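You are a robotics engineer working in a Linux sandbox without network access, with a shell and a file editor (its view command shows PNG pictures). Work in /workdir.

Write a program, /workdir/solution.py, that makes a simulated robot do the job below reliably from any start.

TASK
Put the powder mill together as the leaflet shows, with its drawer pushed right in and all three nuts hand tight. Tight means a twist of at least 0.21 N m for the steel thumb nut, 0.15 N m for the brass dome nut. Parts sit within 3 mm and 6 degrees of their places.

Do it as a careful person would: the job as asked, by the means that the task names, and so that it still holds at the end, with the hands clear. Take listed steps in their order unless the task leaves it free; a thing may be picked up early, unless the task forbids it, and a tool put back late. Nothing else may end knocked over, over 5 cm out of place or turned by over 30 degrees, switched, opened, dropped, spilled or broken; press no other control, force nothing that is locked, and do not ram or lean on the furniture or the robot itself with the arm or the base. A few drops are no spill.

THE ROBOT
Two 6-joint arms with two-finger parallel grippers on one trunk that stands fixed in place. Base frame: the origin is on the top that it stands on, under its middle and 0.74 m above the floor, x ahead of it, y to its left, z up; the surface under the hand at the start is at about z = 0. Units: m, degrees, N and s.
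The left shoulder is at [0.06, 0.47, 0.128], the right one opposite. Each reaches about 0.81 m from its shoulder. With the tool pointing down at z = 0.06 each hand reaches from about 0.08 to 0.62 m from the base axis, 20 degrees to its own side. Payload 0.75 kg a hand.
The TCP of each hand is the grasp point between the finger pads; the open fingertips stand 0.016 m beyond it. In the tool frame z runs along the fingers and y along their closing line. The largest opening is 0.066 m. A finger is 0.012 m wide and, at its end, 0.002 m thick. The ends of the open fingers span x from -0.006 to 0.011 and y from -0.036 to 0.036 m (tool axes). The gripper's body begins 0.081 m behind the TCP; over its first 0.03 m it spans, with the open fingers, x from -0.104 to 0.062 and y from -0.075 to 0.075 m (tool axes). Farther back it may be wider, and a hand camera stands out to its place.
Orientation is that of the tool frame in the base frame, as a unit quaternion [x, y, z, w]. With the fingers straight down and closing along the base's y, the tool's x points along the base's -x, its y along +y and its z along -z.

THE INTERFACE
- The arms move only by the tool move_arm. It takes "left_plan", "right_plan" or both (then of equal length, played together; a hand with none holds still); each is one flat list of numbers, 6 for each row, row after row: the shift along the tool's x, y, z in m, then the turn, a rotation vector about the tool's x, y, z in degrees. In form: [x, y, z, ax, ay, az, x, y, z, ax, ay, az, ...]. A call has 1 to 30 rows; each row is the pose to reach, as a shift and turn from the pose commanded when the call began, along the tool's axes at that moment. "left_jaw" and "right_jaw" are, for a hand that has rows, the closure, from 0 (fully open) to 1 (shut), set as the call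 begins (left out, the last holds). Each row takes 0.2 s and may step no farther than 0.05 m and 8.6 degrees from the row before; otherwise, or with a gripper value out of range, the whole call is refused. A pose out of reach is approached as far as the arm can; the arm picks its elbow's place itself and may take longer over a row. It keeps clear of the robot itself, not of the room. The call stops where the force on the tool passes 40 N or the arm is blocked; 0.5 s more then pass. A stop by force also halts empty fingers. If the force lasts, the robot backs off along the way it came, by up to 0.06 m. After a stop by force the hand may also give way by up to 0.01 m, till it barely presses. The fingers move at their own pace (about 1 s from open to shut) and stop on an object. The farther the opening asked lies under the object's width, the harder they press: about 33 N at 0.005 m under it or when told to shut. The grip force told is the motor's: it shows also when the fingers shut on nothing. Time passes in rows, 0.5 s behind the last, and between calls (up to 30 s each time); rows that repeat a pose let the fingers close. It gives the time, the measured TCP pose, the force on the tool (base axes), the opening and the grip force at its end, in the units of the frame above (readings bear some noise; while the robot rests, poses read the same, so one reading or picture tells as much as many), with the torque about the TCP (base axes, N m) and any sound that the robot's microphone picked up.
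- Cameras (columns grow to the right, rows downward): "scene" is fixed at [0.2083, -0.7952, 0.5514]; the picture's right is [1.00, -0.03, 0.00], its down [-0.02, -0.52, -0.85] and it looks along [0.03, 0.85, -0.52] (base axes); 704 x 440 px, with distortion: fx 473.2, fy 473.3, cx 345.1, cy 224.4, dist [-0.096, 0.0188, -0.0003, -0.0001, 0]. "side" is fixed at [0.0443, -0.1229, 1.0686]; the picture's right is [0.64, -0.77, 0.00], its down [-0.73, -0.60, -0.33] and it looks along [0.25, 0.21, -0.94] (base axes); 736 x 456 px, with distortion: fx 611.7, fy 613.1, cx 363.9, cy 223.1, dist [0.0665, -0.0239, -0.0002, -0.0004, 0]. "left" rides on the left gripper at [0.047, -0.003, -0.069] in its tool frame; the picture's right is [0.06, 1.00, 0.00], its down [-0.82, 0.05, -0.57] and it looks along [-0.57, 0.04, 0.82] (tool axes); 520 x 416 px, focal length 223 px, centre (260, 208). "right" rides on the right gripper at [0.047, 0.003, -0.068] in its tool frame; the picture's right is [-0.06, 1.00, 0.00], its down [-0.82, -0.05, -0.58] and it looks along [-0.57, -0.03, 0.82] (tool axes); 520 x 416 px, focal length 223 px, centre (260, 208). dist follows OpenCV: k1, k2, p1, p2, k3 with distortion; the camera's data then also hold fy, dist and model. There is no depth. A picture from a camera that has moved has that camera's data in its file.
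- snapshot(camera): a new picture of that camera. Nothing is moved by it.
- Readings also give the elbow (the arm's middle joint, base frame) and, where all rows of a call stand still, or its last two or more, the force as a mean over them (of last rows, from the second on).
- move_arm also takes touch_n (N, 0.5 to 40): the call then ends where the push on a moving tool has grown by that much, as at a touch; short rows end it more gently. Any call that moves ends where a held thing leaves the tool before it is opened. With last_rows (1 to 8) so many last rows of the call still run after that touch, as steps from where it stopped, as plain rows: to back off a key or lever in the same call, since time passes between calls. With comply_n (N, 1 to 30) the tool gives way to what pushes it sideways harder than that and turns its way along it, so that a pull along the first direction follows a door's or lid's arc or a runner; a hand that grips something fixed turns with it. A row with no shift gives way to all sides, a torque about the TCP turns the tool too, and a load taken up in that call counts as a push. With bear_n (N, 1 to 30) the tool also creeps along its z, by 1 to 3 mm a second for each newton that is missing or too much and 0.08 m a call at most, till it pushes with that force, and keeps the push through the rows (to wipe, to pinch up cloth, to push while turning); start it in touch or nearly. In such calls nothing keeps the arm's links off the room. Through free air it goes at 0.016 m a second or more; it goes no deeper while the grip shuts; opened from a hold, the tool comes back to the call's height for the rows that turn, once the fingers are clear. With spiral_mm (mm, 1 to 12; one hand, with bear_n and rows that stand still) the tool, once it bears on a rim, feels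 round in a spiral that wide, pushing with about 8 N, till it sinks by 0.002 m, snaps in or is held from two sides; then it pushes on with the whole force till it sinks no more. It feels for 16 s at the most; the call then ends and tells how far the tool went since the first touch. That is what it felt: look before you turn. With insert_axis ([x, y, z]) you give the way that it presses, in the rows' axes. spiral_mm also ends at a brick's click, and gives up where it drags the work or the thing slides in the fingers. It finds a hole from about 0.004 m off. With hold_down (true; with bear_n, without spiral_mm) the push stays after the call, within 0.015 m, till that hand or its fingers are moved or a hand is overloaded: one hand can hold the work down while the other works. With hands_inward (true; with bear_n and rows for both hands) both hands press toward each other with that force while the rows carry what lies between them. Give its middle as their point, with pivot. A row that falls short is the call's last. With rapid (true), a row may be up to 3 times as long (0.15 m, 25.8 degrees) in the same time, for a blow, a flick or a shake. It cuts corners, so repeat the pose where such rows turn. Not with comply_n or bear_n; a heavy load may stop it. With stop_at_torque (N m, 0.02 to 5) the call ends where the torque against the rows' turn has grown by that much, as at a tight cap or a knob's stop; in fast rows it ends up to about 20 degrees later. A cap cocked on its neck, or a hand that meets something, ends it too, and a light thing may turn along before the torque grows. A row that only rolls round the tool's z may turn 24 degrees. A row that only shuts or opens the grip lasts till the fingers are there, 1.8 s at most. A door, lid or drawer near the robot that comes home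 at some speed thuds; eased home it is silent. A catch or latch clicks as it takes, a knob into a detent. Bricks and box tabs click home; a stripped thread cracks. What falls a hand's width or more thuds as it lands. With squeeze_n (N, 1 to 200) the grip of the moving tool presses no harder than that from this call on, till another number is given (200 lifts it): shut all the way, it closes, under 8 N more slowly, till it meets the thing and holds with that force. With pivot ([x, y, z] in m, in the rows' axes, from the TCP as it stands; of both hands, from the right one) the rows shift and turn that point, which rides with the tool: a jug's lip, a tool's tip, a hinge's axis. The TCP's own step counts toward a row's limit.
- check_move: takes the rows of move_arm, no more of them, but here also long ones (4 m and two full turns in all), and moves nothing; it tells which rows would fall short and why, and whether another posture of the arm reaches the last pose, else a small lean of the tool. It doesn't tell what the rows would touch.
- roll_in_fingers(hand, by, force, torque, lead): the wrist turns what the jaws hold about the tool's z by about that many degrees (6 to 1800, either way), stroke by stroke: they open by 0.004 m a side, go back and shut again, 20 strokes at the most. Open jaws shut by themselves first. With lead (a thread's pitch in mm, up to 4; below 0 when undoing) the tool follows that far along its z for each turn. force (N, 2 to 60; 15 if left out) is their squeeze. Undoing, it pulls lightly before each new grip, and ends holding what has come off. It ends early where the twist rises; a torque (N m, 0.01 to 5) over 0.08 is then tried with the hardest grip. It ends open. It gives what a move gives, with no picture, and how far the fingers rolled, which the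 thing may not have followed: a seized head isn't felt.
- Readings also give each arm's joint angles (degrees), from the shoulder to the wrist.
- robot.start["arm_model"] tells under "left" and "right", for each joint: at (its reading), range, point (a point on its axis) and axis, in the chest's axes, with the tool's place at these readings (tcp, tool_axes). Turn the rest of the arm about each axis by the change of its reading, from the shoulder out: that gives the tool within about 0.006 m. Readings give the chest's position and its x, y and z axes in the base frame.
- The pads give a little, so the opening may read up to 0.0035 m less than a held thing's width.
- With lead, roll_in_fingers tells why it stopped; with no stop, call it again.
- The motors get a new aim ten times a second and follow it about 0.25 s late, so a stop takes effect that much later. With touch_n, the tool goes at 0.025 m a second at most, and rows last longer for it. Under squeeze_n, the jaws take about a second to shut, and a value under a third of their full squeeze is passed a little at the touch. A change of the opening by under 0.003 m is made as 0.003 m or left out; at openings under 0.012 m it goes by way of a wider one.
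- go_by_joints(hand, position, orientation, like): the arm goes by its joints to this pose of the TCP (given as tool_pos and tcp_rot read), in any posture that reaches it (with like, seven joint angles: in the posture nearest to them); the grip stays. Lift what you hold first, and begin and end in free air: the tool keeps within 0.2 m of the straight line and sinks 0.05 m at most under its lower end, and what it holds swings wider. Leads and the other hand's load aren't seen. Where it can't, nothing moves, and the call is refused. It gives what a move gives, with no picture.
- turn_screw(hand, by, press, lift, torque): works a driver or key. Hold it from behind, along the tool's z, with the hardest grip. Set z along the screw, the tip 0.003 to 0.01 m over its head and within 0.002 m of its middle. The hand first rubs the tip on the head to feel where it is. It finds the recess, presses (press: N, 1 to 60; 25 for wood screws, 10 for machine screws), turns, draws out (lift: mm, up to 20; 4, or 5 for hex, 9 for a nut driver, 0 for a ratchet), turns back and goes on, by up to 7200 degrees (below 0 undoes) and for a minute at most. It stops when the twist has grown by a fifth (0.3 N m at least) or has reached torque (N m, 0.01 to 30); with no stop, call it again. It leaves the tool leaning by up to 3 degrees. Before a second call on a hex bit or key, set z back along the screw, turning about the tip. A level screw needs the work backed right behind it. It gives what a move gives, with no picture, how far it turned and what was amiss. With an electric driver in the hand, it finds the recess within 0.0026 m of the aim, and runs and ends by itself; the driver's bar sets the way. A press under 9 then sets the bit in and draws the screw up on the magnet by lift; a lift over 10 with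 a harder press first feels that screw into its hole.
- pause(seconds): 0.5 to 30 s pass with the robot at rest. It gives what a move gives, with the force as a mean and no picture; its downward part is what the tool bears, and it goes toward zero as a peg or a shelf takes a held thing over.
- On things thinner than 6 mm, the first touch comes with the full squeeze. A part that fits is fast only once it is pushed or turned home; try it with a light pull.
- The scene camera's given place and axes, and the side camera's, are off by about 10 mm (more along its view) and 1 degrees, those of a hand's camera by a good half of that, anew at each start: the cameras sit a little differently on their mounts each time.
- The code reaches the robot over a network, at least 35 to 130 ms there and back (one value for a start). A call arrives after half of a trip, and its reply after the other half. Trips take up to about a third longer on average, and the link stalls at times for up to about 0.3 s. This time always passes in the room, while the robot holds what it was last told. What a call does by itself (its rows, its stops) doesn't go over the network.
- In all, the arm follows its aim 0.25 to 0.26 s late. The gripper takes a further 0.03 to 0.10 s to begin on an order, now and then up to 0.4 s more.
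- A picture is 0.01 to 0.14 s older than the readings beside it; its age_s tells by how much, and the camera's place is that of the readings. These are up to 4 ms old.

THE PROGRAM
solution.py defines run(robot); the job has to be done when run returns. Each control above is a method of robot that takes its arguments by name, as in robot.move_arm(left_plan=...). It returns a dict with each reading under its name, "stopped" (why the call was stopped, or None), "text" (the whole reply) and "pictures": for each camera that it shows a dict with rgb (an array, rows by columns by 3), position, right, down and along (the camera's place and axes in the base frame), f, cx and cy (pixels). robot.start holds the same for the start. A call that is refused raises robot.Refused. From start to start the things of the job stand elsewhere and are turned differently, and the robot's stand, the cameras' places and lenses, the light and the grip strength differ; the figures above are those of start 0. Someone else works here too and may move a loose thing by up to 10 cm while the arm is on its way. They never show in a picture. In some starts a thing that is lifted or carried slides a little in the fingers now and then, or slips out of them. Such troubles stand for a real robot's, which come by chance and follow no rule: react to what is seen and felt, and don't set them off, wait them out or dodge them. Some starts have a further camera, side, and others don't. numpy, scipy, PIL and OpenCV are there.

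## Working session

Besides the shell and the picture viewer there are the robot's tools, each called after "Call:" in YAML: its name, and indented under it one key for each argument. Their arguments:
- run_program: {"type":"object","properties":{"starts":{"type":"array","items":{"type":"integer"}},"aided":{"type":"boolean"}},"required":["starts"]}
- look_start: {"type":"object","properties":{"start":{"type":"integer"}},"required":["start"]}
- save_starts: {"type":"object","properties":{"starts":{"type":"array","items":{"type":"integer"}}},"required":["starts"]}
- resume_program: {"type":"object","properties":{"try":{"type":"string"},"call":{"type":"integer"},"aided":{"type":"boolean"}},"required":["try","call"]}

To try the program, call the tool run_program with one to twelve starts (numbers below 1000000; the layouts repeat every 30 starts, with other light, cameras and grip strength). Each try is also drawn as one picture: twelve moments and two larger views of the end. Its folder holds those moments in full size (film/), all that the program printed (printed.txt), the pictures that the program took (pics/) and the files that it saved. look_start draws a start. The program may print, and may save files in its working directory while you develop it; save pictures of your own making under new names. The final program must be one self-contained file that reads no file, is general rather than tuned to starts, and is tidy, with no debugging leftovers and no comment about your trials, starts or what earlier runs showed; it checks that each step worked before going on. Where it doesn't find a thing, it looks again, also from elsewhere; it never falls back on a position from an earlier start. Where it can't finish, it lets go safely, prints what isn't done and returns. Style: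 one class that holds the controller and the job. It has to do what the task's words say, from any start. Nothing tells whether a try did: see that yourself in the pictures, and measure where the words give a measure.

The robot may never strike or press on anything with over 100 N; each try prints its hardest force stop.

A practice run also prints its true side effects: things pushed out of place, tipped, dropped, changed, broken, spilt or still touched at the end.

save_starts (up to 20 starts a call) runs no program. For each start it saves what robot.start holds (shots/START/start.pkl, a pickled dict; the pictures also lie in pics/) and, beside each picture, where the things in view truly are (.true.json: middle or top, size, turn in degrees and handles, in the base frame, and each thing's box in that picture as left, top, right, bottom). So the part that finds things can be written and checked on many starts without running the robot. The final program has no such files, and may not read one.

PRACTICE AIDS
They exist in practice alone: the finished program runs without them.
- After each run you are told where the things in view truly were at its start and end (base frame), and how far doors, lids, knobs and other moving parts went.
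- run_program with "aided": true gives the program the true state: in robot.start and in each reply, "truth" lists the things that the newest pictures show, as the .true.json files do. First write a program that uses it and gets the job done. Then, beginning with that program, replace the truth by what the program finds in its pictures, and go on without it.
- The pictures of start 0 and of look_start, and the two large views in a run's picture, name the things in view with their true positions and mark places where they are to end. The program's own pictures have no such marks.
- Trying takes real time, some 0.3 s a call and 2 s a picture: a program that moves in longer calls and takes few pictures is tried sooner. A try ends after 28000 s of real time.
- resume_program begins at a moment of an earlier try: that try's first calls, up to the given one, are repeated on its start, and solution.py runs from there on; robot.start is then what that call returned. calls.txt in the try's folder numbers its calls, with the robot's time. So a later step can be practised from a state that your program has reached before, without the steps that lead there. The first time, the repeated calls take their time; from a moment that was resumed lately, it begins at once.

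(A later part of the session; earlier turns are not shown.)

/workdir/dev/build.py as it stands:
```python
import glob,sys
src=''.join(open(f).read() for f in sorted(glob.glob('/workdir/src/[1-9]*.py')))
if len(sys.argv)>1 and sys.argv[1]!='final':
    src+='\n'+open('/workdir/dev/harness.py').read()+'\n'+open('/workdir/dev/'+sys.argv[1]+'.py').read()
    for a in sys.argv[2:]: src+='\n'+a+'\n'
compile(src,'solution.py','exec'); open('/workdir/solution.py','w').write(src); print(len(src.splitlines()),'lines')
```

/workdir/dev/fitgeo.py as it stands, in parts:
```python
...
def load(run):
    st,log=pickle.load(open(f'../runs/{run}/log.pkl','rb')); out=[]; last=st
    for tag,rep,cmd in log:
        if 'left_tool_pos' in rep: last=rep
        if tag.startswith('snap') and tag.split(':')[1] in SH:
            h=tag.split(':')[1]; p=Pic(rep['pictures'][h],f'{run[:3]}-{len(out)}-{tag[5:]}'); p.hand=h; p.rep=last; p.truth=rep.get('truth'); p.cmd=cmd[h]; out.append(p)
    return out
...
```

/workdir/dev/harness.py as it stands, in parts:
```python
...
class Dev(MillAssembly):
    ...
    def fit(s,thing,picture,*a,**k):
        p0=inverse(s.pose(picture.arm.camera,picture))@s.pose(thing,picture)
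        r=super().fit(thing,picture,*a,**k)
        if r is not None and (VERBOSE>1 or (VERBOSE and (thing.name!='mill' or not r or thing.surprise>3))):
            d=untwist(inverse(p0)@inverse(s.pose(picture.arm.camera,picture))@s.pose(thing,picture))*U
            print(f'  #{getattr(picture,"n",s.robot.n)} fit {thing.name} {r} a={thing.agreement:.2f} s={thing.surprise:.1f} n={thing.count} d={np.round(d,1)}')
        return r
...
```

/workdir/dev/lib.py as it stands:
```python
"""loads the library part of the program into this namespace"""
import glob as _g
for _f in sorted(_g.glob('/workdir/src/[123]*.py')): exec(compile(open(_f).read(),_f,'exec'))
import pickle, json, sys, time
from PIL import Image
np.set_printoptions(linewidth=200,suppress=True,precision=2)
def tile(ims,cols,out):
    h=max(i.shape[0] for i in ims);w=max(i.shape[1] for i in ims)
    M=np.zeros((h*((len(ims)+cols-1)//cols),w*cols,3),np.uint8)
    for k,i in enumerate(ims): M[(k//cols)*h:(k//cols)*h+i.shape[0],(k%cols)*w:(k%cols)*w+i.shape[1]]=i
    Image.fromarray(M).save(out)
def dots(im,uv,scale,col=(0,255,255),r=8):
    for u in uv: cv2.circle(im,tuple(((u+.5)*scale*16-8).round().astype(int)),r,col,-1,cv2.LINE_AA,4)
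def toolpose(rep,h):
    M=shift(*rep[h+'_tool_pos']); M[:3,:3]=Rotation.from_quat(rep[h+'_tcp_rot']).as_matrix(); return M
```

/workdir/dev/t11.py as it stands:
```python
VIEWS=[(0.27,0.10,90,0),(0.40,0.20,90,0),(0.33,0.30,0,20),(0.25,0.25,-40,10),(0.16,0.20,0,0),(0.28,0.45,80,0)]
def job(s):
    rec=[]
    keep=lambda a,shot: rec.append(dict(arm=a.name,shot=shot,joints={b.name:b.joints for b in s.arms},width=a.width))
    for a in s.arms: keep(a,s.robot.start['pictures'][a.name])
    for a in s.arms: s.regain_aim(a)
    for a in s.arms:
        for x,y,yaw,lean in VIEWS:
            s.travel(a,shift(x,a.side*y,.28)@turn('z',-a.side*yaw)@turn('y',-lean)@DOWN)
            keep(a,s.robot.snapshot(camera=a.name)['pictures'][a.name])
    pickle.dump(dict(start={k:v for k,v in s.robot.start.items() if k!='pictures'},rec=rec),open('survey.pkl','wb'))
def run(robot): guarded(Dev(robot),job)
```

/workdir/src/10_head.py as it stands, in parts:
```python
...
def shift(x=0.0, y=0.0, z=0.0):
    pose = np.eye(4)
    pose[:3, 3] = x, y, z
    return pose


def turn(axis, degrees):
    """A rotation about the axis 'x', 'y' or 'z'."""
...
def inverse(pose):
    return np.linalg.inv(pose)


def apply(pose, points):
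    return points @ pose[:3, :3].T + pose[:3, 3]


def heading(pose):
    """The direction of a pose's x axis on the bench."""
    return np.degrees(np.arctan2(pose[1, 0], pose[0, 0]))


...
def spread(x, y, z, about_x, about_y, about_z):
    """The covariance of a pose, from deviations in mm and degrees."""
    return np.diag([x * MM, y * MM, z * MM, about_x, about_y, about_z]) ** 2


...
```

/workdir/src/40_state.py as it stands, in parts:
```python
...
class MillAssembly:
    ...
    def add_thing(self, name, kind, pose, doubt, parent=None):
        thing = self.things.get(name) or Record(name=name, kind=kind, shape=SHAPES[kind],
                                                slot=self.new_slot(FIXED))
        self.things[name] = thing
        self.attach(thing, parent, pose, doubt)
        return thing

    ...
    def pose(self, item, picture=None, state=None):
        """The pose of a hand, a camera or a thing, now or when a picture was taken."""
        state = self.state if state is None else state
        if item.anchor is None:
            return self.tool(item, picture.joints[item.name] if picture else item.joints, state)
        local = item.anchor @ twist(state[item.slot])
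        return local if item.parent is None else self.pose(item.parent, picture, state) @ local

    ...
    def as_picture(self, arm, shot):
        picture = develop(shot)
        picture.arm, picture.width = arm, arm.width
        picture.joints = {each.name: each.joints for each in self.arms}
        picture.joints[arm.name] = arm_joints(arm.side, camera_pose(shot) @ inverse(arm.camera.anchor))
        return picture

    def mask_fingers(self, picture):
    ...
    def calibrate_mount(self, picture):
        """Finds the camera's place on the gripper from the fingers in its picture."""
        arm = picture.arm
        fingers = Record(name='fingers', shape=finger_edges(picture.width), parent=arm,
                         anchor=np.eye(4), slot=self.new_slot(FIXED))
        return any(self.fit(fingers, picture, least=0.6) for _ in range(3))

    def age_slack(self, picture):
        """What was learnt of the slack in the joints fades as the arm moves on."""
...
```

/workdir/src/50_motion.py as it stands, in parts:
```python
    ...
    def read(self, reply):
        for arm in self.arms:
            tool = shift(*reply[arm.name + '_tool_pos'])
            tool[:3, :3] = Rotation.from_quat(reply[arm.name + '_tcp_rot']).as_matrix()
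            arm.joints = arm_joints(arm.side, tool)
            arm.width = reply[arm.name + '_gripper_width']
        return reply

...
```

View /workdir/tmp/a.png

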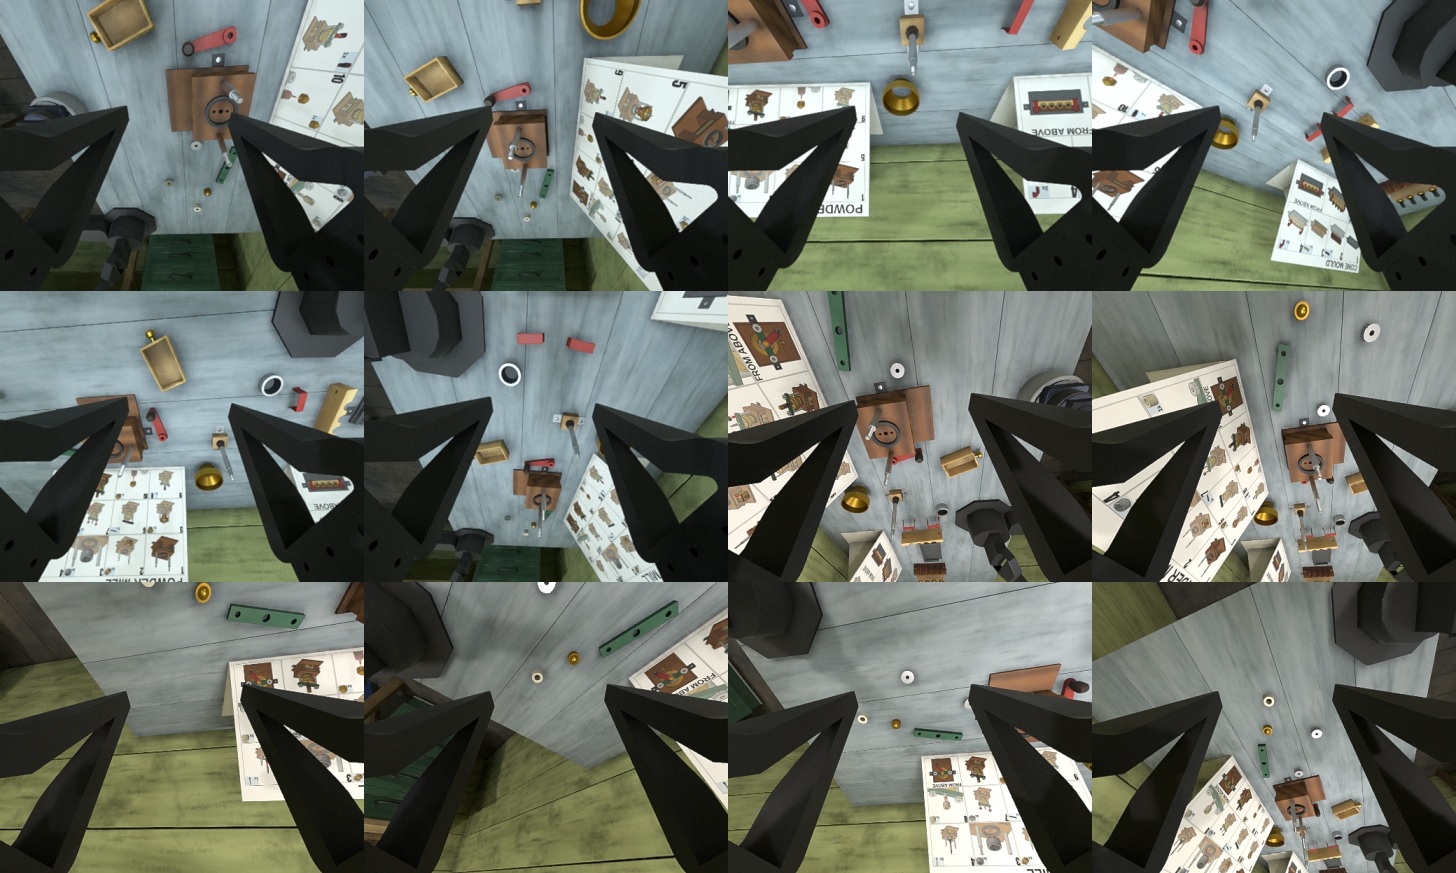

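```bash
cd /workdir/dev; cat > lf.py <<'E'
from lib import *
lay=pickle.load(open('/workdir/tmp/lay.pkl','rb'))
for k in sorted(lay):
    t=[t for t in lay[k] if t['name']=='burr spindle'][0]
    m=shift(*t['centre'][:2])@turn('z',t['yaw']+90)@shift(-.04,-.275); mi=inverse(m)
    print(k,np.round(m[:2,3],2),round(heading(m)),' | '.join(f"{t['name'][:9]} {t['centre'][:2]} {np.round(apply(mi,np.array(t['centre']))[:2]*1000).astype(int)} {t['yaw']-heading(m):.0f}" for t in lay[k] if 'leaflet' in t['name'] or 'pale' in t['name']))
print({(t['name'],tuple(t['size'])) for k in lay for t in lay[k] if 'mould' in t['name'] or 'leaflet' in t['name'] or 'clip' in t['name']})
print({t['name'] for k in lay for t in lay[k]})
E
python lf.py
```

```text
0 [0.34 0.03] 3 mill leaf [0.573, -0.001] [228 -41] -92
1 [ 0.33 -0.01] -4 mill leaf [0.61, -0.105] [284 -79] -90
2 [ 0.33 -0.1 ] 4 mould lea [0.511, 0.625] [236 711] -90 | pale moul [0.273, 0.432] [-15 535] 5 | mill leaf [0.603, -0.105] [277 -23] -91
3 [0.29 0.01] -13 mill leaf [0.559, -0.055] [280   0] -90
4 [ 0.33 -0.01] -5 mill leaf [0.614, -0.01] [286  23] -90
5 [ 0.35 -0.13] 7 mould lea [0.5, 0.599] [238 710] -90 | pale moul [0.27, 0.394] [-15 535] 5 | mill leaf [0.616, -0.124] [266 -22] -89
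6 [ 0.3 -0.1] 1 mill leaf [0.583, -0.09] [279   1] -90
7 [0.32 0.04] -4 mill leaf [0.593, -0.013] [274 -29] -90
8 [0.32 0.02] 5 mill leaf [0.599, 0.004] [277 -45] -88
9 [0.29 0.  ] -9 mill leaf [0.564, -0.015] [272  27] -88
10 [ 0.3  -0.07] -9 mill leaf [0.578, -0.103] [282   9] -90
11 [ 0.29 -0.03] -13 mill leaf [0.562, -0.088] [279   3] -92
12 [ 0.33 -0.02] -2 mill leaf [0.608, 0.061] [274  87] -89
13 [ 0.29 -0.06] -8 mill leaf [0.547, -0.007] [243  87] -94
14 [ 0.32 -0.1 ] 1 pale moul [0.295, 0.436] [-11 536] 5 | mould lea [0.546, 0.613] [243 709] -90
15 [ 0.34 -0.18] 13 mould lea [0.411, 0.566] [241 709] -90 | pale moul [0.203, 0.34] [-13 536] 5
16 [0.34 0.01] 8 mill leaf [0.609, 0.047] [270  -4] -90
17 [ 0.34 -0.07] 4 pale moul [0.292, 0.464] [-15 534] 5 | mould lea [0.53, 0.658] [236 711] -90 | mill leaf [0.621, -0.048] [277   1] -90
18 [ 0.33 -0.06] 1 mill leaf [0.616, -0.047] [286   9] -89
19 [0.31 0.03] -4 mill leaf [0.582, 0.009] [276  -2] -90
20 [ 0.35 -0.26] 12 mould lea [0.434, 0.489] [239 710] -90 | pale moul [0.223, 0.266] [-14 536] 5
21 [ 0.35 -0.02] -2 mill leaf [0.629, -0.021] [283   4] -91
22 [ 0.31 -0.01] 2 mill leaf [0.511, 0.049] [205  51] -100
23 [ 0.3  -0.05] -3 pale moul [0.315, 0.489] [-16 534] 5 | mould lea [0.576, 0.652] [236 711] -90 | mill leaf [0.582, -0.059] [280   1] -90
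24 [ 0.33 -0.16] 10 mould lea [0.444, 0.577] [240 709] -90 | pale moul [0.224, 0.362] [-14 535] 5
25 [ 0.32 -0.04] -1 mill leaf [0.605, -0.035] [287   9] -90
26 [ 0.34 -0.17] 9 mould lea [0.466, 0.573] [236 711] -90 | pale moul [0.245, 0.359] [-16 534] 5
27 [0.34 0.01] 0 mill leaf [0.624, 0.041] [280  28] -89
28 [ 0.3  -0.01] -10 mill leaf [0.507, -0.072] [218 -26] -91
29 [ 0.33 -0.17] 12 mould lea [0.417, 0.574] [236 712] -90 | pale moul [0.207, 0.349] [-16 535] 5 | mill leaf [0.585, -0.127] [255  -9] -94
{('dark mould half', (0.17, 0.029, 0.046)), ('pale mould half', (0.17, 0.02, 0.046)), ('red spring clip', (0.016, 0.052, 0.032)), ('mill leaflet', (0.42, 0.193, 0.265)), ('mould leaflet', (0.42, 0.193, 0.265))}
{'cream spacer collar', 'piercing pin', 'powder drawer', 'burr spindle', 'red crank', 'dark mould half', 'ring burr', 'red spring clip', 'brass dome nut', 'mill leaflet', 'pale mould half', 'steel thumb nut', 'mould leaflet', 'brass hopper', 'green bridge bar'}
```

```bash
cd /workdir/dev; sed -i 's/^VIEWS=.*/VIEWS=[(0.27,0.10,90,0),(0.37,0.20,90,0),(0.32,0.30,0,8),(0.24,0.22,-35,0),(0.16,0.20,0,0),(0.28,0.45,80,0)]/' t11.py; python build.py t11
```

```text
1064 lines
```

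Call:
run_program:
  starts: [140,142,148,129,143,123,141,149,138,130,144,132]
  aided: true

```text
start 140: the program ran to its end; ended at 33 s after 27 calls; force stops 0; side effects: none; picture: runs/023_start140/film.png
truly, at the start (base frame, m): powder drawer middle [0.206, -0.108, 0.017], turned -74.0 degrees; ring burr middle [0.156, -0.04, 0.011], turned 172.0 degrees; burr spindle middle [0.33, 0.022, 0.078], turned -78.0 degrees; brass hopper middle [0.402, -0.069, 0.027], turned 102.0 degrees; green bridge bar middle [0.274, -0.406, 0.006], turned -155.0 degrees; cream spacer collar middle [0.192, -0.286, 0.009], turned 120.0 degrees; red crank middle [0.444, -0.277, 0.022], turned -107.0 degrees; steel thumb nut middle [0.402, -0.404, 0.007], turned -46.0 degrees; steel thumb nut middle [0.512, -0.423, 0.007], turned 135.0 degrees; brass dome nut middle [0.569, -0.476, 0.011], turned 159.0 degrees; mould leaflet middle [0.434, 0.489, 0.133], turned -78.0 degrees; pale mould half middle [0.223, 0.266, 0.023], turned 17.0 degrees; dark mould half middle [0.15, 0.608, 0.023], turned 8.0 degrees; piercing pin middle [0.191, 0.714, 0.042], turned -78.0 degrees; red spring clip middle [0.28, 0.186, 0.016], turned -83.0 degrees; piercing pin middle [0.153, 0.706, 0.042], turned -78.0 degrees
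truly, at the end (base frame, m): powder drawer middle [0.206, -0.108, 0.017], turned -74.0 degrees; ring burr middle [0.156, -0.04, 0.011], turned 172.0 degrees; burr spindle middle [0.33, 0.022, 0.078], turned -78.0 degrees; brass hopper middle [0.402, -0.069, 0.027], turned 102.0 degrees; green bridge bar middle [0.274, -0.406, 0.006], turned -155.0 degrees; cream spacer collar middle [0.192, -0.286, 0.009], turned 120.0 degrees; red crank middle [0.444, -0.277, 0.022], turned -107.0 degrees; steel thumb nut middle [0.402, -0.404, 0.007], turned -46.0 degrees; steel thumb nut middle [0.512, -0.423, 0.007], turned 135.0 degrees; brass dome nut middle [0.569, -0.476, 0.011], turned 159.0 degrees; mould leaflet middle [0.434, 0.489, 0.133], turned -78.0 degrees; pale mould half middle [0.223, 0.266, 0.023], turned 17.0 degrees; dark mould half middle [0.15, 0.608, 0.023], turned 8.0 degrees; piercing pin middle [0.191, 0.714, 0.042], turned -78.0 degrees; piercing pin middle [0.153, 0.706, 0.042], turned -78.0 degrees; piercing pin middle [0.116, 0.698, 0.042], turned -78.0 degrees

start 142: the program ran to its end; ended at 33 s after 27 calls; force stops 0; side effects: none; picture: runs/023_start142/film.png
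truly, at the start (base frame, m): powder drawer middle [0.258, 0.174, 0.017], turned -154.0 degrees; ring burr middle [0.117, 0.027, 0.011], turned -3.0 degrees; burr spindle middle [0.338, 0.267, 0.078], turned -88.0 degrees; brass hopper middle [0.184, 0.337, 0.027], turned -125.0 degrees; green bridge bar middle [0.088, -0.102, 0.006], turned 0.0 degrees; cream spacer collar middle [0.47, -0.29, 0.009], turned 122.0 degrees; red crank middle [0.198, -0.368, 0.022], turned 45.0 degrees; steel thumb nut middle [0.215, -0.117, 0.007], turned 19.0 degrees; steel thumb nut middle [0.37, -0.231, 0.007], turned 179.0 degrees; brass dome nut middle [0.558, -0.301, 0.011], turned -130.0 degrees; mill leaflet middle [0.511, 0.049, 0.133], turned -98.0 degrees
truly, at the end (base frame, m): powder drawer middle [0.258, 0.174, 0.017], turned -154.0 degrees; ring burr middle [0.117, 0.027, 0.011], turned -3.0 degrees; burr spindle middle [0.338, 0.267, 0.078], turned -88.0 degrees; brass hopper middle [0.184, 0.337, 0.027], turned -125.0 degrees; green bridge bar middle [0.088, -0.102, 0.006], turned 0.0 degrees; cream spacer collar middle [0.47, -0.29, 0.009], turned 122.0 degrees; red crank middle [0.198, -0.368, 0.022], turned 45.0 degrees; steel thumb nut middle [0.215, -0.117, 0.007], turned 19.0 degrees; steel thumb nut middle [0.37, -0.231, 0.007], turned 179.0 degrees; brass dome nut middle [0.558, -0.301, 0.011], turned -130.0 degrees; red spring clip middle [0.318, 0.437, 0.016], turned -93.0 degrees; red spring clip middle [0.223, 0.434, 0.016], turned -81.0 degrees; pale mould half middle [0.276, 0.525, 0.023], turned 7.0 degrees; mould leaflet middle [0.524, 0.708, 0.133], turned -88.0 degrees

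start 148: the program ran to its end; ended at 33 s after 27 calls; force stops 0; side effects: none; picture: runs/023_start148/film.png
truly, at the start (base frame, m): powder drawer middle [0.202, 0.163, 0.017], turned -176.0 degrees; ring burr middle [0.216, 0.28, 0.011], turned 5.0 degrees; burr spindle middle [0.384, 0.255, 0.078], turned -100.0 degrees; brass hopper middle [0.353, 0.16, 0.027], turned -177.0 degrees; green bridge bar middle [0.094, -0.22, 0.006], turned 100.0 degrees; cream spacer collar middle [0.232, -0.364, 0.009], turned -15.0 degrees; red crank middle [0.329, -0.158, 0.022], turned -94.0 degrees; steel thumb nut middle [0.121, -0.019, 0.007], turned -101.0 degrees; steel thumb nut middle [0.256, -0.189, 0.007], turned 32.0 degrees; brass dome nut middle [0.148, -0.371, 0.011], turned -140.0 degrees; mill leaflet middle [0.507, -0.072, 0.133], turned -101.0 degrees; red spring clip middle [0.306, 0.442, 0.016], turned -93.0 degrees; red spring clip middle [0.4, 0.425, 0.016], turned -105.0 degrees
truly, at the end (base frame, m): powder drawer middle [0.202, 0.163, 0.017], turned -176.0 degrees; ring burr middle [0.216, 0.28, 0.011], turned 5.0 degrees; burr spindle middle [0.384, 0.255, 0.078], turned -100.0 degrees; brass hopper middle [0.353, 0.16, 0.027], turned -177.0 degrees; green bridge bar middle [0.094, -0.22, 0.006], turned 100.0 degrees; cream spacer collar middle [0.232, -0.364, 0.009], turned -15.0 degrees; red crank middle [0.329, -0.158, 0.022], turned -94.0 degrees; steel thumb nut middle [0.121, -0.019, 0.007], turned -101.0 degrees; steel thumb nut middle [0.256, -0.189, 0.007], turned 32.0 degrees; brass dome nut middle [0.148, -0.371, 0.011], turned -140.0 degrees; red spring clip middle [0.306, 0.442, 0.016], turned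 -93.0 degrees; red spring clip middle [0.4, 0.425, 0.016], turned -105.0 degrees; pale mould half middle [0.377, 0.521, 0.023], turned -5.0 degrees

start 129: the program ran to its end; ended at 33 s after 27 calls; force stops 0; side effects: none; picture: runs/023_start129/film.png
truly, at the start (base frame, m): powder drawer middle [0.324, 0.196, 0.017], turned -84.0 degrees; ring burr middle [0.189, 0.285, 0.011], turned -45.0 degrees; burr spindle middle [0.374, 0.266, 0.078], turned -99.0 degrees; brass hopper middle [0.064, 0.28, 0.027], turned 11.0 degrees; green bridge bar middle [0.141, -0.205, 0.006], turned 68.0 degrees; cream spacer collar middle [0.375, -0.158, 0.009], turned -47.0 degrees; red crank middle [0.34, -0.242, 0.022], turned -150.0 degrees; steel thumb nut middle [0.142, 0.055, 0.007], turned 87.0 degrees; steel thumb nut middle [0.129, -0.09, 0.007], turned -27.0 degrees; brass dome nut middle [0.152, -0.351, 0.011], turned 31.0 degrees; mill leaflet middle [0.564, -0.015, 0.133], turned -97.0 degrees; red spring clip middle [0.291, 0.451, 0.016], turned -92.0 degrees; red spring clip middle [0.385, 0.436, 0.016], turned -104.0 degrees
truly, at the end (base frame, m): powder drawer middle [0.324, 0.196, 0.017], turned -84.0 degrees; ring burr middle [0.189, 0.285, 0.011], turned -45.0 degrees; burr spindle middle [0.374, 0.266, 0.078], turned -99.0 degrees; brass hopper middle [0.064, 0.28, 0.027], turned 11.0 degrees; green bridge bar middle [0.141, -0.205, 0.006], turned 68.0 degrees; cream spacer collar middle [0.375, -0.158, 0.009], turned -47.0 degrees; red crank middle [0.34, -0.242, 0.022], turned -150.0 degrees; steel thumb nut middle [0.142, 0.055, 0.007], turned 87.0 degrees; steel thumb nut middle [0.129, -0.09, 0.007],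 turned -27.0 degrees; brass dome nut middle [0.152, -0.351, 0.011], turned 31.0 degrees; red spring clip middle [0.291, 0.451, 0.016], turned -92.0 degrees; red spring clip middle [0.385, 0.436, 0.016], turned -104.0 degrees; pale mould half middle [0.36, 0.531, 0.023], turned -4.0 degrees

start 143: the program ran to its end; ended at 32 s after 27 calls; force stops 0; side effects: none; picture: runs/023_start143/film.png
truly, at the start (base frame, m): powder drawer middle [0.151, 0.01, 0.017], turned 17.0 degrees; ring burr middle [0.089, 0.194, 0.011], turned 95.0 degrees; burr spindle middle [0.357, 0.227, 0.078], turned -93.0 degrees; brass hopper middle [0.366, 0.122, 0.027], turned -94.0 degrees; green bridge bar middle [0.386, -0.013, 0.006], turned 100.0 degrees; cream spacer collar middle [0.143, -0.118, 0.009], turned -45.0 degrees; red crank middle [0.42, -0.305, 0.022], turned -70.0 degrees; steel thumb nut middle [0.285, -0.246, 0.007], turned -20.0 degrees; steel thumb nut middle [0.264, -0.358, 0.007], turned 147.0 degrees; brass dome nut middle [0.256, -0.43, 0.011], turned 60.0 degrees; mill leaflet middle [0.582, -0.059, 0.133], turned -93.0 degrees; red spring clip middle [0.255, 0.402, 0.016], turned -86.0 degrees; red spring clip middle [0.35, 0.397, 0.016], turned -98.0 degrees
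truly, at the end (base frame, m): powder drawer middle [0.151, 0.01, 0.017], turned 17.0 degrees; ring burr middle [0.089, 0.194, 0.011], turned 95.0 degrees; burr spindle middle [0.357, 0.227, 0.078], turned -93.0 degrees; brass hopper middle [0.366, 0.122, 0.027], turned -94.0 degrees; green bridge bar middle [0.386, -0.013, 0.006], turned 100.0 degrees; cream spacer collar middle [0.143, -0.118, 0.009], turned -45.0 degrees; red crank middle [0.42, -0.305, 0.022], turned -70.0 degrees; steel thumb nut middle [0.285, -0.246, 0.007], turned -20.0 degrees; steel thumb nut middle [0.264, -0.358, 0.007], turned 147.0 degrees; brass dome nut middle [0.256, -0.43, 0.011], turned 60.0 degrees; red spring clip middle [0.255, 0.402, 0.016], turned -86.0 degrees; pale mould half middle [0.315, 0.489, 0.023], turned 2.0 degrees; red spring clip middle [0.35, 0.397, 0.016], turned -98.0 degrees; mould leaflet middle [0.576, 0.652, 0.133], turned -93.0 degrees

start 123: the program ran to its end; ended at 35 s after 27 calls; force stops 0; side effects: none; picture: runs/023_start123/film.png
truly, at the start (base frame, m): powder drawer middle [0.261, 0.203, 0.017], turned 86.0 degrees; ring burr middle [0.134, 0.069, 0.011], turned 157.0 degrees; burr spindle middle [0.387, 0.267, 0.078], turned -103.0 degrees; brass hopper middle [0.391, 0.17, 0.027], turned 1.0 degrees; green bridge bar middle [0.108, -0.282, 0.006], turned -171.0 degrees; cream spacer collar middle [0.134, -0.062, 0.009], turned -133.0 degrees; red crank middle [0.304, -0.135, 0.022], turned 88.0 degrees; steel thumb nut middle [0.207, -0.112, 0.007], turned 10.0 degrees; steel thumb nut middle [0.242, -0.207, 0.007], turned -23.0 degrees; brass dome nut middle [0.119, -0.195, 0.011], turned 35.0 degrees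; mill leaflet middle [0.559, -0.055, 0.133], turned -103.0 degrees
truly, at the end (base frame, m): powder drawer middle [0.261, 0.203, 0.017], turned 86.0 degrees; ring burr middle [0.134, 0.069, 0.011], turned 157.0 degrees; burr spindle middle [0.387, 0.267, 0.078], turned -103.0 degrees; brass hopper middle [0.391, 0.17, 0.027], turned 1.0 degrees; green bridge bar middle [0.108, -0.282, 0.006], turned -171.0 degrees; cream spacer collar middle [0.134, -0.062, 0.009], turned -133.0 degrees; red crank middle [0.304, -0.135, 0.022], turned 88.0 degrees; steel thumb nut middle [0.207, -0.112, 0.007], turned 10.0 degrees; steel thumb nut middle [0.242, -0.207, 0.007], turned -23.0 degrees; brass dome nut middle [0.119, -0.195, 0.011], turned 35.0 degrees; red spring clip middle [0.318, 0.457, 0.016], turned -96.0 degrees; red spring clip middle [0.41, 0.436, 0.016], turned -108.0 degrees; pale mould half middle [0.392, 0.532, 0.023], turned -8.0 degrees

start 141: the program ran to its end; ended at 35 s after 27 calls; force stops 0; side effects: none; picture: runs/023_start141/film.png
truly, at the start (base frame, m): powder drawer middle [0.224, 0.119, 0.017], turned 39.0 degrees; ring burr middle [0.533, 0.253, 0.011], turned -45.0 degrees; burr spindle middle [0.396, 0.258, 0.078], turned -92.0 degrees; brass hopper middle [0.458, -0.029, 0.027], turned 80.0 degrees; green bridge bar middle [0.361, -0.342, 0.006], turned -131.0 degrees; cream spacer collar middle [0.105, -0.022, 0.009], turned -106.0 degrees; red crank middle [0.148, -0.26, 0.022], turned 39.0 degrees; steel thumb nut middle [0.417, -0.125, 0.007], turned -12.0 degrees; steel thumb nut middle [0.292, -0.149, 0.007], turned -90.0 degrees; brass dome nut middle [0.458, -0.199, 0.011], turned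 114.0 degrees; mill leaflet middle [0.629, -0.021, 0.133], turned -93.0 degrees; red spring clip middle [0.294, 0.432, 0.016], turned -85.0 degrees
truly, at the end (base frame, m): powder drawer middle [0.224, 0.119, 0.017], turned 39.0 degrees; ring burr middle [0.533, 0.253, 0.011], turned -45.0 degrees; burr spindle middle [0.396, 0.258, 0.078], turned -92.0 degrees; brass hopper middle [0.458, -0.029, 0.027], turned 80.0 degrees; green bridge bar middle [0.361, -0.342, 0.006], turned -131.0 degrees; cream spacer collar middle [0.105, -0.022, 0.009], turned -106.0 degrees; red crank middle [0.148, -0.26, 0.022], turned 39.0 degrees; steel thumb nut middle [0.417, -0.125, 0.007], turned -12.0 degrees; steel thumb nut middle [0.292, -0.149, 0.007], turned -90.0 degrees; brass dome nut middle [0.458, -0.199, 0.011], turned 114.0 degrees; red spring clip middle [0.294, 0.432, 0.016], turned -85.0 degrees; pale mould half middle [0.353, 0.52, 0.023], turned 3.0 degrees; red spring clip middle [0.388, 0.429, 0.016], turned -97.0 degrees; mould leaflet middle [0.613, 0.684, 0.133], turned -92.0 degrees

start 149: the program ran to its end; ended at 34 s after 27 calls; force stops 0; side effects: none; picture: runs/023_start149/film.png
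truly, at the start (base frame, m): powder drawer middle [0.114, -0.094, 0.017], turned -121.0 degrees; ring burr middle [0.209, -0.26, 0.011], turned 38.0 degrees; burr spindle middle [0.316, 0.106, 0.078], turned -78.0 degrees; brass hopper middle [0.338, 0.013, 0.027], turned 154.0 degrees; green bridge bar middle [0.273, -0.432, 0.006], turned -37.0 degrees; cream spacer collar middle [0.412, -0.178, 0.009], turned 119.0 degrees; red crank middle [0.452, -0.52, 0.022], turned 108.0 degrees; steel thumb nut middle [0.414, -0.299, 0.007], turned 89.0 degrees; steel thumb nut middle [0.316, -0.327, 0.007], turned -58.0 degrees; brass dome nut middle [0.476, -0.374, 0.011], turned -150.0 degrees; mould leaflet middle [0.417, 0.574, 0.133], turned -78.0 degrees; pale mould half middle [0.207, 0.349, 0.023], turned 17.0 degrees; red spring clip middle [0.265, 0.269, 0.016], turned -83.0 degrees; red spring clip middle [0.172, 0.249, 0.016], turned -71.0 degrees; mill leaflet middle [0.585, -0.127, 0.133], turned -82.0 degrees; dark mould half middle [0.131, 0.691, 0.023], turned 8.0 degrees
truly, at the end (base frame, m): powder drawer middle [0.114, -0.094, 0.017], turned -121.0 degrees; ring burr middle [0.209, -0.26, 0.011], turned 38.0 degrees; burr spindle middle [0.316, 0.106, 0.078], turned -78.0 degrees; brass hopper middle [0.338, 0.013, 0.027], turned 154.0 degrees; green bridge bar middle [0.273, -0.432, 0.006], turned -37.0 degrees; cream spacer collar middle [0.412, -0.178, 0.009], turned 119.0 degrees; red crank middle [0.452, -0.52, 0.022], turned 108.0 degrees; steel thumb nut middle [0.414, -0.299, 0.007], turned 89.0 degrees; steel thumb nut middle [0.316, -0.327, 0.007], turned -58.0 degrees; brass dome nut middle [0.476, -0.374, 0.011], turned -150.0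 degrees; mould leaflet middle [0.417, 0.574, 0.133], turned -78.0 degrees; pale mould half middle [0.207, 0.349, 0.023], turned 17.0 degrees; red spring clip middle [0.265, 0.269, 0.016], turned -83.0 degrees; red spring clip middle [0.172, 0.249, 0.016], turned -71.0 degrees; dark mould half middle [0.131, 0.691, 0.023], turned 8.0 degrees; piercing pin middle [0.171, 0.796, 0.042], turned -78.0 degrees

start 138: the program ran to its end; ended at 33 s after 27 calls; force stops 0; side effects: none; picture: runs/023_start138/film.png
truly, at the start (base frame, m): powder drawer middle [0.237, 0.096, 0.017], turned 93.0 degrees; ring burr middle [0.268, 0.228, 0.011], turned 47.0 degrees; burr spindle middle [0.365, 0.215, 0.078], turned -89.0 degrees; brass hopper middle [0.44, -0.016, 0.027], turned -156.0 degrees; green bridge bar middle [0.071, -0.213, 0.006], turned 161.0 degrees; cream spacer collar middle [0.276, -0.269, 0.009], turned -27.0 degrees; red crank middle [0.16, -0.006, 0.022], turned 59.0 degrees; steel thumb nut middle [0.214, -0.087, 0.007], turned 83.0 degrees; steel thumb nut middle [0.2, -0.196, 0.007], turned 51.0 degrees; brass dome nut middle [0.477, -0.304, 0.011], turned 94.0 degrees; red spring clip middle [0.251, 0.382, 0.016], turned -82.0 degrees; red spring clip middle [0.346, 0.385, 0.016], turned -94.0 degrees; mill leaflet middle [0.616, -0.047, 0.133], turned -88.0 degrees; pale mould half middle [0.304, 0.474, 0.023], turned 6.0 degrees
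truly, at the end (base frame, m): powder drawer middle [0.237, 0.096, 0.017], turned 93.0 degrees; ring burr middle [0.268, 0.228, 0.011], turned 47.0 degrees; burr spindle middle [0.365, 0.215, 0.078], turned -89.0 degrees; brass hopper middle [0.44, -0.016, 0.027], turned -156.0 degrees; green bridge bar middle [0.071, -0.213, 0.006], turned 161.0 degrees; cream spacer collar middle [0.276, -0.269, 0.009], turned -27.0 degrees; red crank middle [0.16, -0.006, 0.022], turned 59.0 degrees; steel thumb nut middle [0.214, -0.087, 0.007], turned 83.0 degrees; steel thumb nut middle [0.2, -0.196, 0.007], turned 51.0 degrees; brass dome nut middle [0.477, -0.304, 0.011], turned 94.0 degrees; pale mould half middle [0.304, 0.474, 0.023], turned 6.0 degrees; red spring clip middle [0.251, 0.382, 0.016], turned -82.0 degrees; red spring clip middle [0.346, 0.385, 0.016], turned -94.0 degrees; mould leaflet middle [0.553, 0.655, 0.133], turned -89.0 degrees

start 130: the program ran to its end; ended at 34 s after 27 calls; force stops 0; side effects: none; picture: runs/023_start130/film.png
truly, at the start (base frame, m): powder drawer middle [0.201, 0.114, 0.017], turned -143.0 degrees; ring burr middle [0.314, 0.155, 0.011], turned 78.0 degrees; burr spindle middle [0.381, 0.198, 0.078], turned -99.0 degrees; brass hopper middle [0.406, 0.064, 0.027], turned -148.0 degrees; green bridge bar middle [0.101, -0.101, 0.006], turned -88.0 degrees; cream spacer collar middle [0.288, -0.355, 0.009], turned -153.0 degrees; red crank middle [0.392, -0.08, 0.022], turned -63.0 degrees; steel thumb nut middle [0.167, -0.057, 0.007], turned -179.0 degrees; steel thumb nut middle [0.255, -0.217, 0.007], turned 15.0 degrees; brass dome nut middle [0.211, -0.359, 0.011], turned -39.0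 degrees; mill leaflet middle [0.578, -0.103, 0.133], turned -99.0 degrees; red spring clip middle [0.3, 0.384, 0.016], turned -92.0 degrees; red spring clip middle [0.394, 0.368, 0.016], turned -104.0 degrees
truly, at the end (base frame, m): powder drawer middle [0.201, 0.114, 0.017], turned -143.0 degrees; ring burr middle [0.314, 0.155, 0.011], turned 78.0 degrees; burr spindle middle [0.381, 0.198, 0.078], turned -99.0 degrees; brass hopper middle [0.406, 0.064, 0.027], turned -148.0 degrees; green bridge bar middle [0.101, -0.101, 0.006], turned -88.0 degrees; cream spacer collar middle [0.288, -0.355, 0.009], turned -153.0 degrees; red crank middle [0.392, -0.08, 0.022], turned -63.0 degrees; steel thumb nut middle [0.167, -0.057, 0.007], turned -179.0 degrees; steel thumb nut middle [0.255, -0.217, 0.007], turned 15.0 degrees; brass dome nut middle [0.211, -0.359, 0.011], turned -39.0 degrees; red spring clip middle [0.3, 0.384, 0.016], turned -92.0 degrees; pale mould half middle [0.37, 0.463, 0.023], turned -4.0 degrees; red spring clip middle [0.394, 0.368, 0.016], turned -104.0 degrees; mould leaflet middle [0.648, 0.594, 0.133], turned -99.0 degrees

start 144: the program ran to its end; ended at 32 s after 27 calls; force stops 0; side effects: none; picture: runs/023_start144/film.png
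truly, at the start (base frame, m): powder drawer middle [0.237, -0.034, 0.017], turned -14.0 degrees; ring burr middle [0.13, -0.054, 0.011], turned 171.0 degrees; burr spindle middle [0.322, 0.115, 0.078], turned -80.0 degrees; brass hopper middle [0.435, 0.193, 0.027], turned -114.0 degrees; green bridge bar middle [0.34, -0.483, 0.006], turned 16.0 degrees; cream spacer collar middle [0.182, -0.183, 0.009], turned -131.0 degrees; red crank middle [0.446, -0.365, 0.022], turned 122.0 degrees; steel thumb nut middle [0.438, -0.181, 0.007], turned 39.0 degrees; steel thumb nut middle [0.371, -0.349, 0.007], turned 103.0 degrees; brass dome nut middle [0.39, -0.527, 0.011], turned 119.0 degrees; mould leaflet middle [0.444, 0.577, 0.133], turned -80.0 degrees; pale mould half middle [0.224, 0.362, 0.023], turned 15.0 degrees; red spring clip middle [0.278, 0.28, 0.016], turned -85.0 degrees; red spring clip middle [0.185, 0.264, 0.016], turned -73.0 degrees; dark mould half middle [0.165, 0.708, 0.023], turned 6.0 degrees; piercing pin middle [0.21, 0.811, 0.042], turned -80.0 degrees
truly, at the end (base frame, m): powder drawer middle [0.237, -0.034, 0.017], turned -14.0 degrees; ring burr middle [0.13, -0.054, 0.011], turned 171.0 degrees; burr spindle middle [0.322, 0.115, 0.078], turned -80.0 degrees; brass hopper middle [0.435, 0.193, 0.027], turned -114.0 degrees; green bridge bar middle [0.34, -0.483, 0.006], turned 16.0 degrees; cream spacer collar middle [0.182, -0.183, 0.009], turned -131.0 degrees; red crank middle [0.446, -0.365, 0.022], turned 122.0 degrees; steel thumb nut middle [0.438, -0.181, 0.007], turned 39.0 degrees; steel thumb nut middle [0.371, -0.349, 0.007], turned 103.0 degrees; brass dome nut middle [0.39, -0.527, 0.011], turned 119.0 degrees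; pale mould half middle [0.224, 0.362, 0.023], turned 15.0 degrees; mould leaflet middle [0.444, 0.577, 0.133], turned -80.0 degrees; red spring clip middle [0.278, 0.28, 0.016], turned -85.0 degrees; red spring clip middle [0.185, 0.264, 0.016], turned -73.0 degrees; dark mould half middle [0.165, 0.708, 0.023], turned 6.0 degrees; piercing pin middle [0.135, 0.798, 0.042], turned -80.0 degrees

start 132: the program ran to its end; ended at 34 s after 27 calls; force stops 0; side effects: none; picture: runs/023_start132/film.png
truly, at the start (base frame, m): powder drawer middle [0.429, 0.159, 0.017], turned -136.0 degrees; ring burr middle [0.387, 0.327, 0.011], turned -178.0 degrees; burr spindle middle [0.381, 0.257, 0.078], turned -92.0 degrees; brass hopper middle [0.162, -0.015, 0.027], turned -133.0 degrees; green bridge bar middle [0.18, -0.199, 0.006], turned -26.0 degrees; cream spacer collar middle [0.358, -0.253, 0.009], turned 36.0 degrees; red crank middle [0.301, -0.354, 0.022], turned 23.0 degrees; steel thumb nut middle [0.267, -0.103, 0.007], turned -149.0 degrees; steel thumb nut middle [0.386, -0.156, 0.007], turned -54.0 degrees; brass dome nut middle [0.32, -0.192, 0.011], turned -60.0 degrees; mill leaflet middle [0.608, 0.061, 0.133], turned -91.0 degrees
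truly, at the end (base frame, m): powder drawer middle [0.429, 0.159, 0.017], turned -136.0 degrees; ring burr middle [0.387, 0.327, 0.011], turned -178.0 degrees; burr spindle middle [0.381, 0.257, 0.078], turned -92.0 degrees; brass hopper middle [0.162, -0.015, 0.027], turned -133.0 degrees; green bridge bar middle [0.18, -0.199, 0.006], turned -26.0 degrees; cream spacer collar middle [0.358, -0.253, 0.009], turned 36.0 degrees; red crank middle [0.301, -0.354, 0.022], turned 23.0 degrees; steel thumb nut middle [0.267, -0.103, 0.007], turned -149.0 degrees; steel thumb nut middle [0.386, -0.156, 0.007], turned -54.0 degrees; brass dome nut middle [0.32, -0.192, 0.011], turned -60.0 degrees; red spring clip middle [0.277, 0.43, 0.016], turned -85.0 degrees; pale mould half middle [0.336, 0.518, 0.023], turned 3.0 degrees; red spring clip middle [0.372, 0.427, 0.016], turned -97.0 degrees; mould leaflet middle [0.595, 0.684, 0.133], turned -92.0 degrees
```

```bash
cd /workdir/dev; cat > off.py <<'E'
"""offline access to the whole program"""
import glob as _g
exec(compile(''.join(open(_f).read() for _f in sorted(_g.glob('/workdir/src/[1-9]*.py'))),'prog','exec'))
open('/tmp/prog.py','w').write(''.join(open(_f).read() for _f in sorted(_g.glob('/workdir/src/[1-9]*.py'))))
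import pickle, json, sys, time
from PIL import Image
from lib import tile,dots
np.set_printoptions(linewidth=200,suppress=True,precision=2)
U=np.array([1000,1000,1000,1,1,1.])
LAY=pickle.load(open('/workdir/tmp/lay.pkl','rb'))
NAMES={'powder drawer':'drawer','ring burr':'ring burr','burr spindle':'spindle','brass hopper':'hopper','green bridge bar':'bridge bar','cream spacer collar':'collar','red crank':'crank','steel thumb nut':'thumb nut','brass dome nut':'dome nut'}
def truepose(t):
    k=NAMES[t['name']]; x,y=t['centre'][:2]; z=t['foot_top_z'][0]; yaw=t['yaw']
    if k=='drawer': return shift(x,y,z)@turn('z',yaw+90)@shift(x=.0087)
    if k=='crank': return shift(x,y,z)@turn('z',yaw)@shift(x=-.0367)
    return shift(x,y,z)@turn('z',yaw)
def truemill(n):
    t=[t for t in LAY[n%30] if t['name']=='burr spindle'][0]
    return shift(*t['centre'][:2])@turn('z',t['yaw']+90)@shift(-.04,-.275)
STARTS=[120,135,140,142,148,129,143,123,141,149,138,130,144,132]
def load(n,cls=None):
    d=pickle.load(open(_g.glob(f'/workdir/runs/*_start{n}/survey.pkl')[-1],'rb'))
    st=dict(d['start']); st['pictures']={r['arm']:r['shot'] for r in d['rec'][:2]}
    s=(cls or MillAssembly)(Record(start=st)); pics=[]
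    for r in d['rec']:
        a=[a for a in s.arms if a.name==r['arm']][0]
        for b in s.arms: b.joints=r['joints'][b.name]
        a.width=r['width']; pics.append(s.as_picture(a,r['shot']))
    for p in pics[:2]: assert s.calibrate_mount(p)
    for p in pics: s.mask_fingers(p)
    return s,pics
E
cat > cal0.py <<'E'
from off import *
out={}
for n in STARTS:
    s,pics=load(n); m=s.add_thing('mill','mill',truemill(n),spread(2,2,0,0,0,1)); r=[]
    for p in pics:
        s.age_slack(p); ok=s.fit(m,p); r.append('-' if ok is None else f"{'' if ok else '!'}{m.agreement:.2f}/{m.count}")
    for a in s.arms: s.state[a.slot[12:]]=0
    print(n,*r); out[n]=[(p.rgb,p.free,p.focal,p.centre,s.pose(p.arm.camera,p)) for p in pics]
pickle.dump(out,open('/workdir/tmp/cal0.pkl','wb'))
E
time python cal0.py
```

```text
120 0.70/559 0.76/658 0.69/647 0.71/554 0.71/317 0.70/308 0.63/290 0.57/365 0.68/598 0.66/475 0.71/82 - 0.86/116 0.62/405
135 - 0.70/679 0.65/455 0.61/456 - - 0.65/194 0.59/344 0.75/477 0.71/704 0.73/514 0.72/660 0.65/560 0.66/517
140 - 0.78/844 0.58/401 0.56/423 - - 0.69/52 0.46/305 0.71/118 0.72/452 0.70/611 0.72/723 0.71/622 0.73/585
142 0.68/650 0.68/674 0.67/610 0.73/466 0.68/186 0.68/268 0.75/361 0.61/369 0.61/645 0.67/601 0.66/99 0.68/202 0.68/443 0.61/403
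148 0.73/768 0.71/736 0.68/637 0.64/433 0.70/280 0.71/520 0.77/245 0.60/416 0.65/622 0.72/412 0.74/141 0.67/318 0.75/549 0.55/391
129 0.68/721 0.71/740 0.65/627 0.63/451 0.67/415 0.69/621 0.70/257 0.57/396 0.65/619 0.67/500 0.70/259 0.68/463 0.75/301 0.58/399
143 0.70/809 0.72/733 0.65/567 0.59/417 0.67/187 0.65/212 0.71/387 0.58/371 0.67/679 0.71/600 0.72/489 0.75/746 0.67/373 0.61/371
123 0.64/673 0.68/698 0.63/632 0.59/351 0.66/256 0.64/485 0.70/379 0.61/424 0.64/589 0.62/544 0.64/232 0.69/275 0.75/286 0.55/414
141 0.72/657 0.69/798 0.68/693 0.63/515 0.66/500 0.72/655 0.62/189 0.54/392 0.63/654 0.65/524 0.69/359 0.71/647 0.73/228 0.59/397
149 - 0.74/767 0.62/462 0.62/480 - - 0.73/235 0.53/339 0.68/489 0.65/670 0.71/836 0.64/622 0.66/530 0.65/499
138 0.70/719 0.72/816 0.65/492 0.63/479 0.68/178 0.65/232 0.68/243 0.61/332 0.72/703 0.70/582 0.74/589 0.76/787 0.67/404 0.61/412
130 0.70/873 0.74/674 0.66/578 0.61/377 0.69/115 0.68/151 0.77/510 0.60/396 0.67/674 0.75/614 0.74/484 0.74/787 0.71/498 0.58/396
144 - 0.76/635 0.67/460 0.67/468 - - 0.76/260 0.51/298 0.76/503 0.70/688 0.75/764 0.74/693 0.69/535 0.70/493
132 0.69/607 0.69/673 0.68/641 0.64/462 0.71/447 0.73/568 0.75/133 0.59/375 0.65/651 0.70/514 0.71/641 0.76/827 0.73/267 0.59/356
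real	0m18.193s
user	0m17.544s
sys	0m0.991s
```

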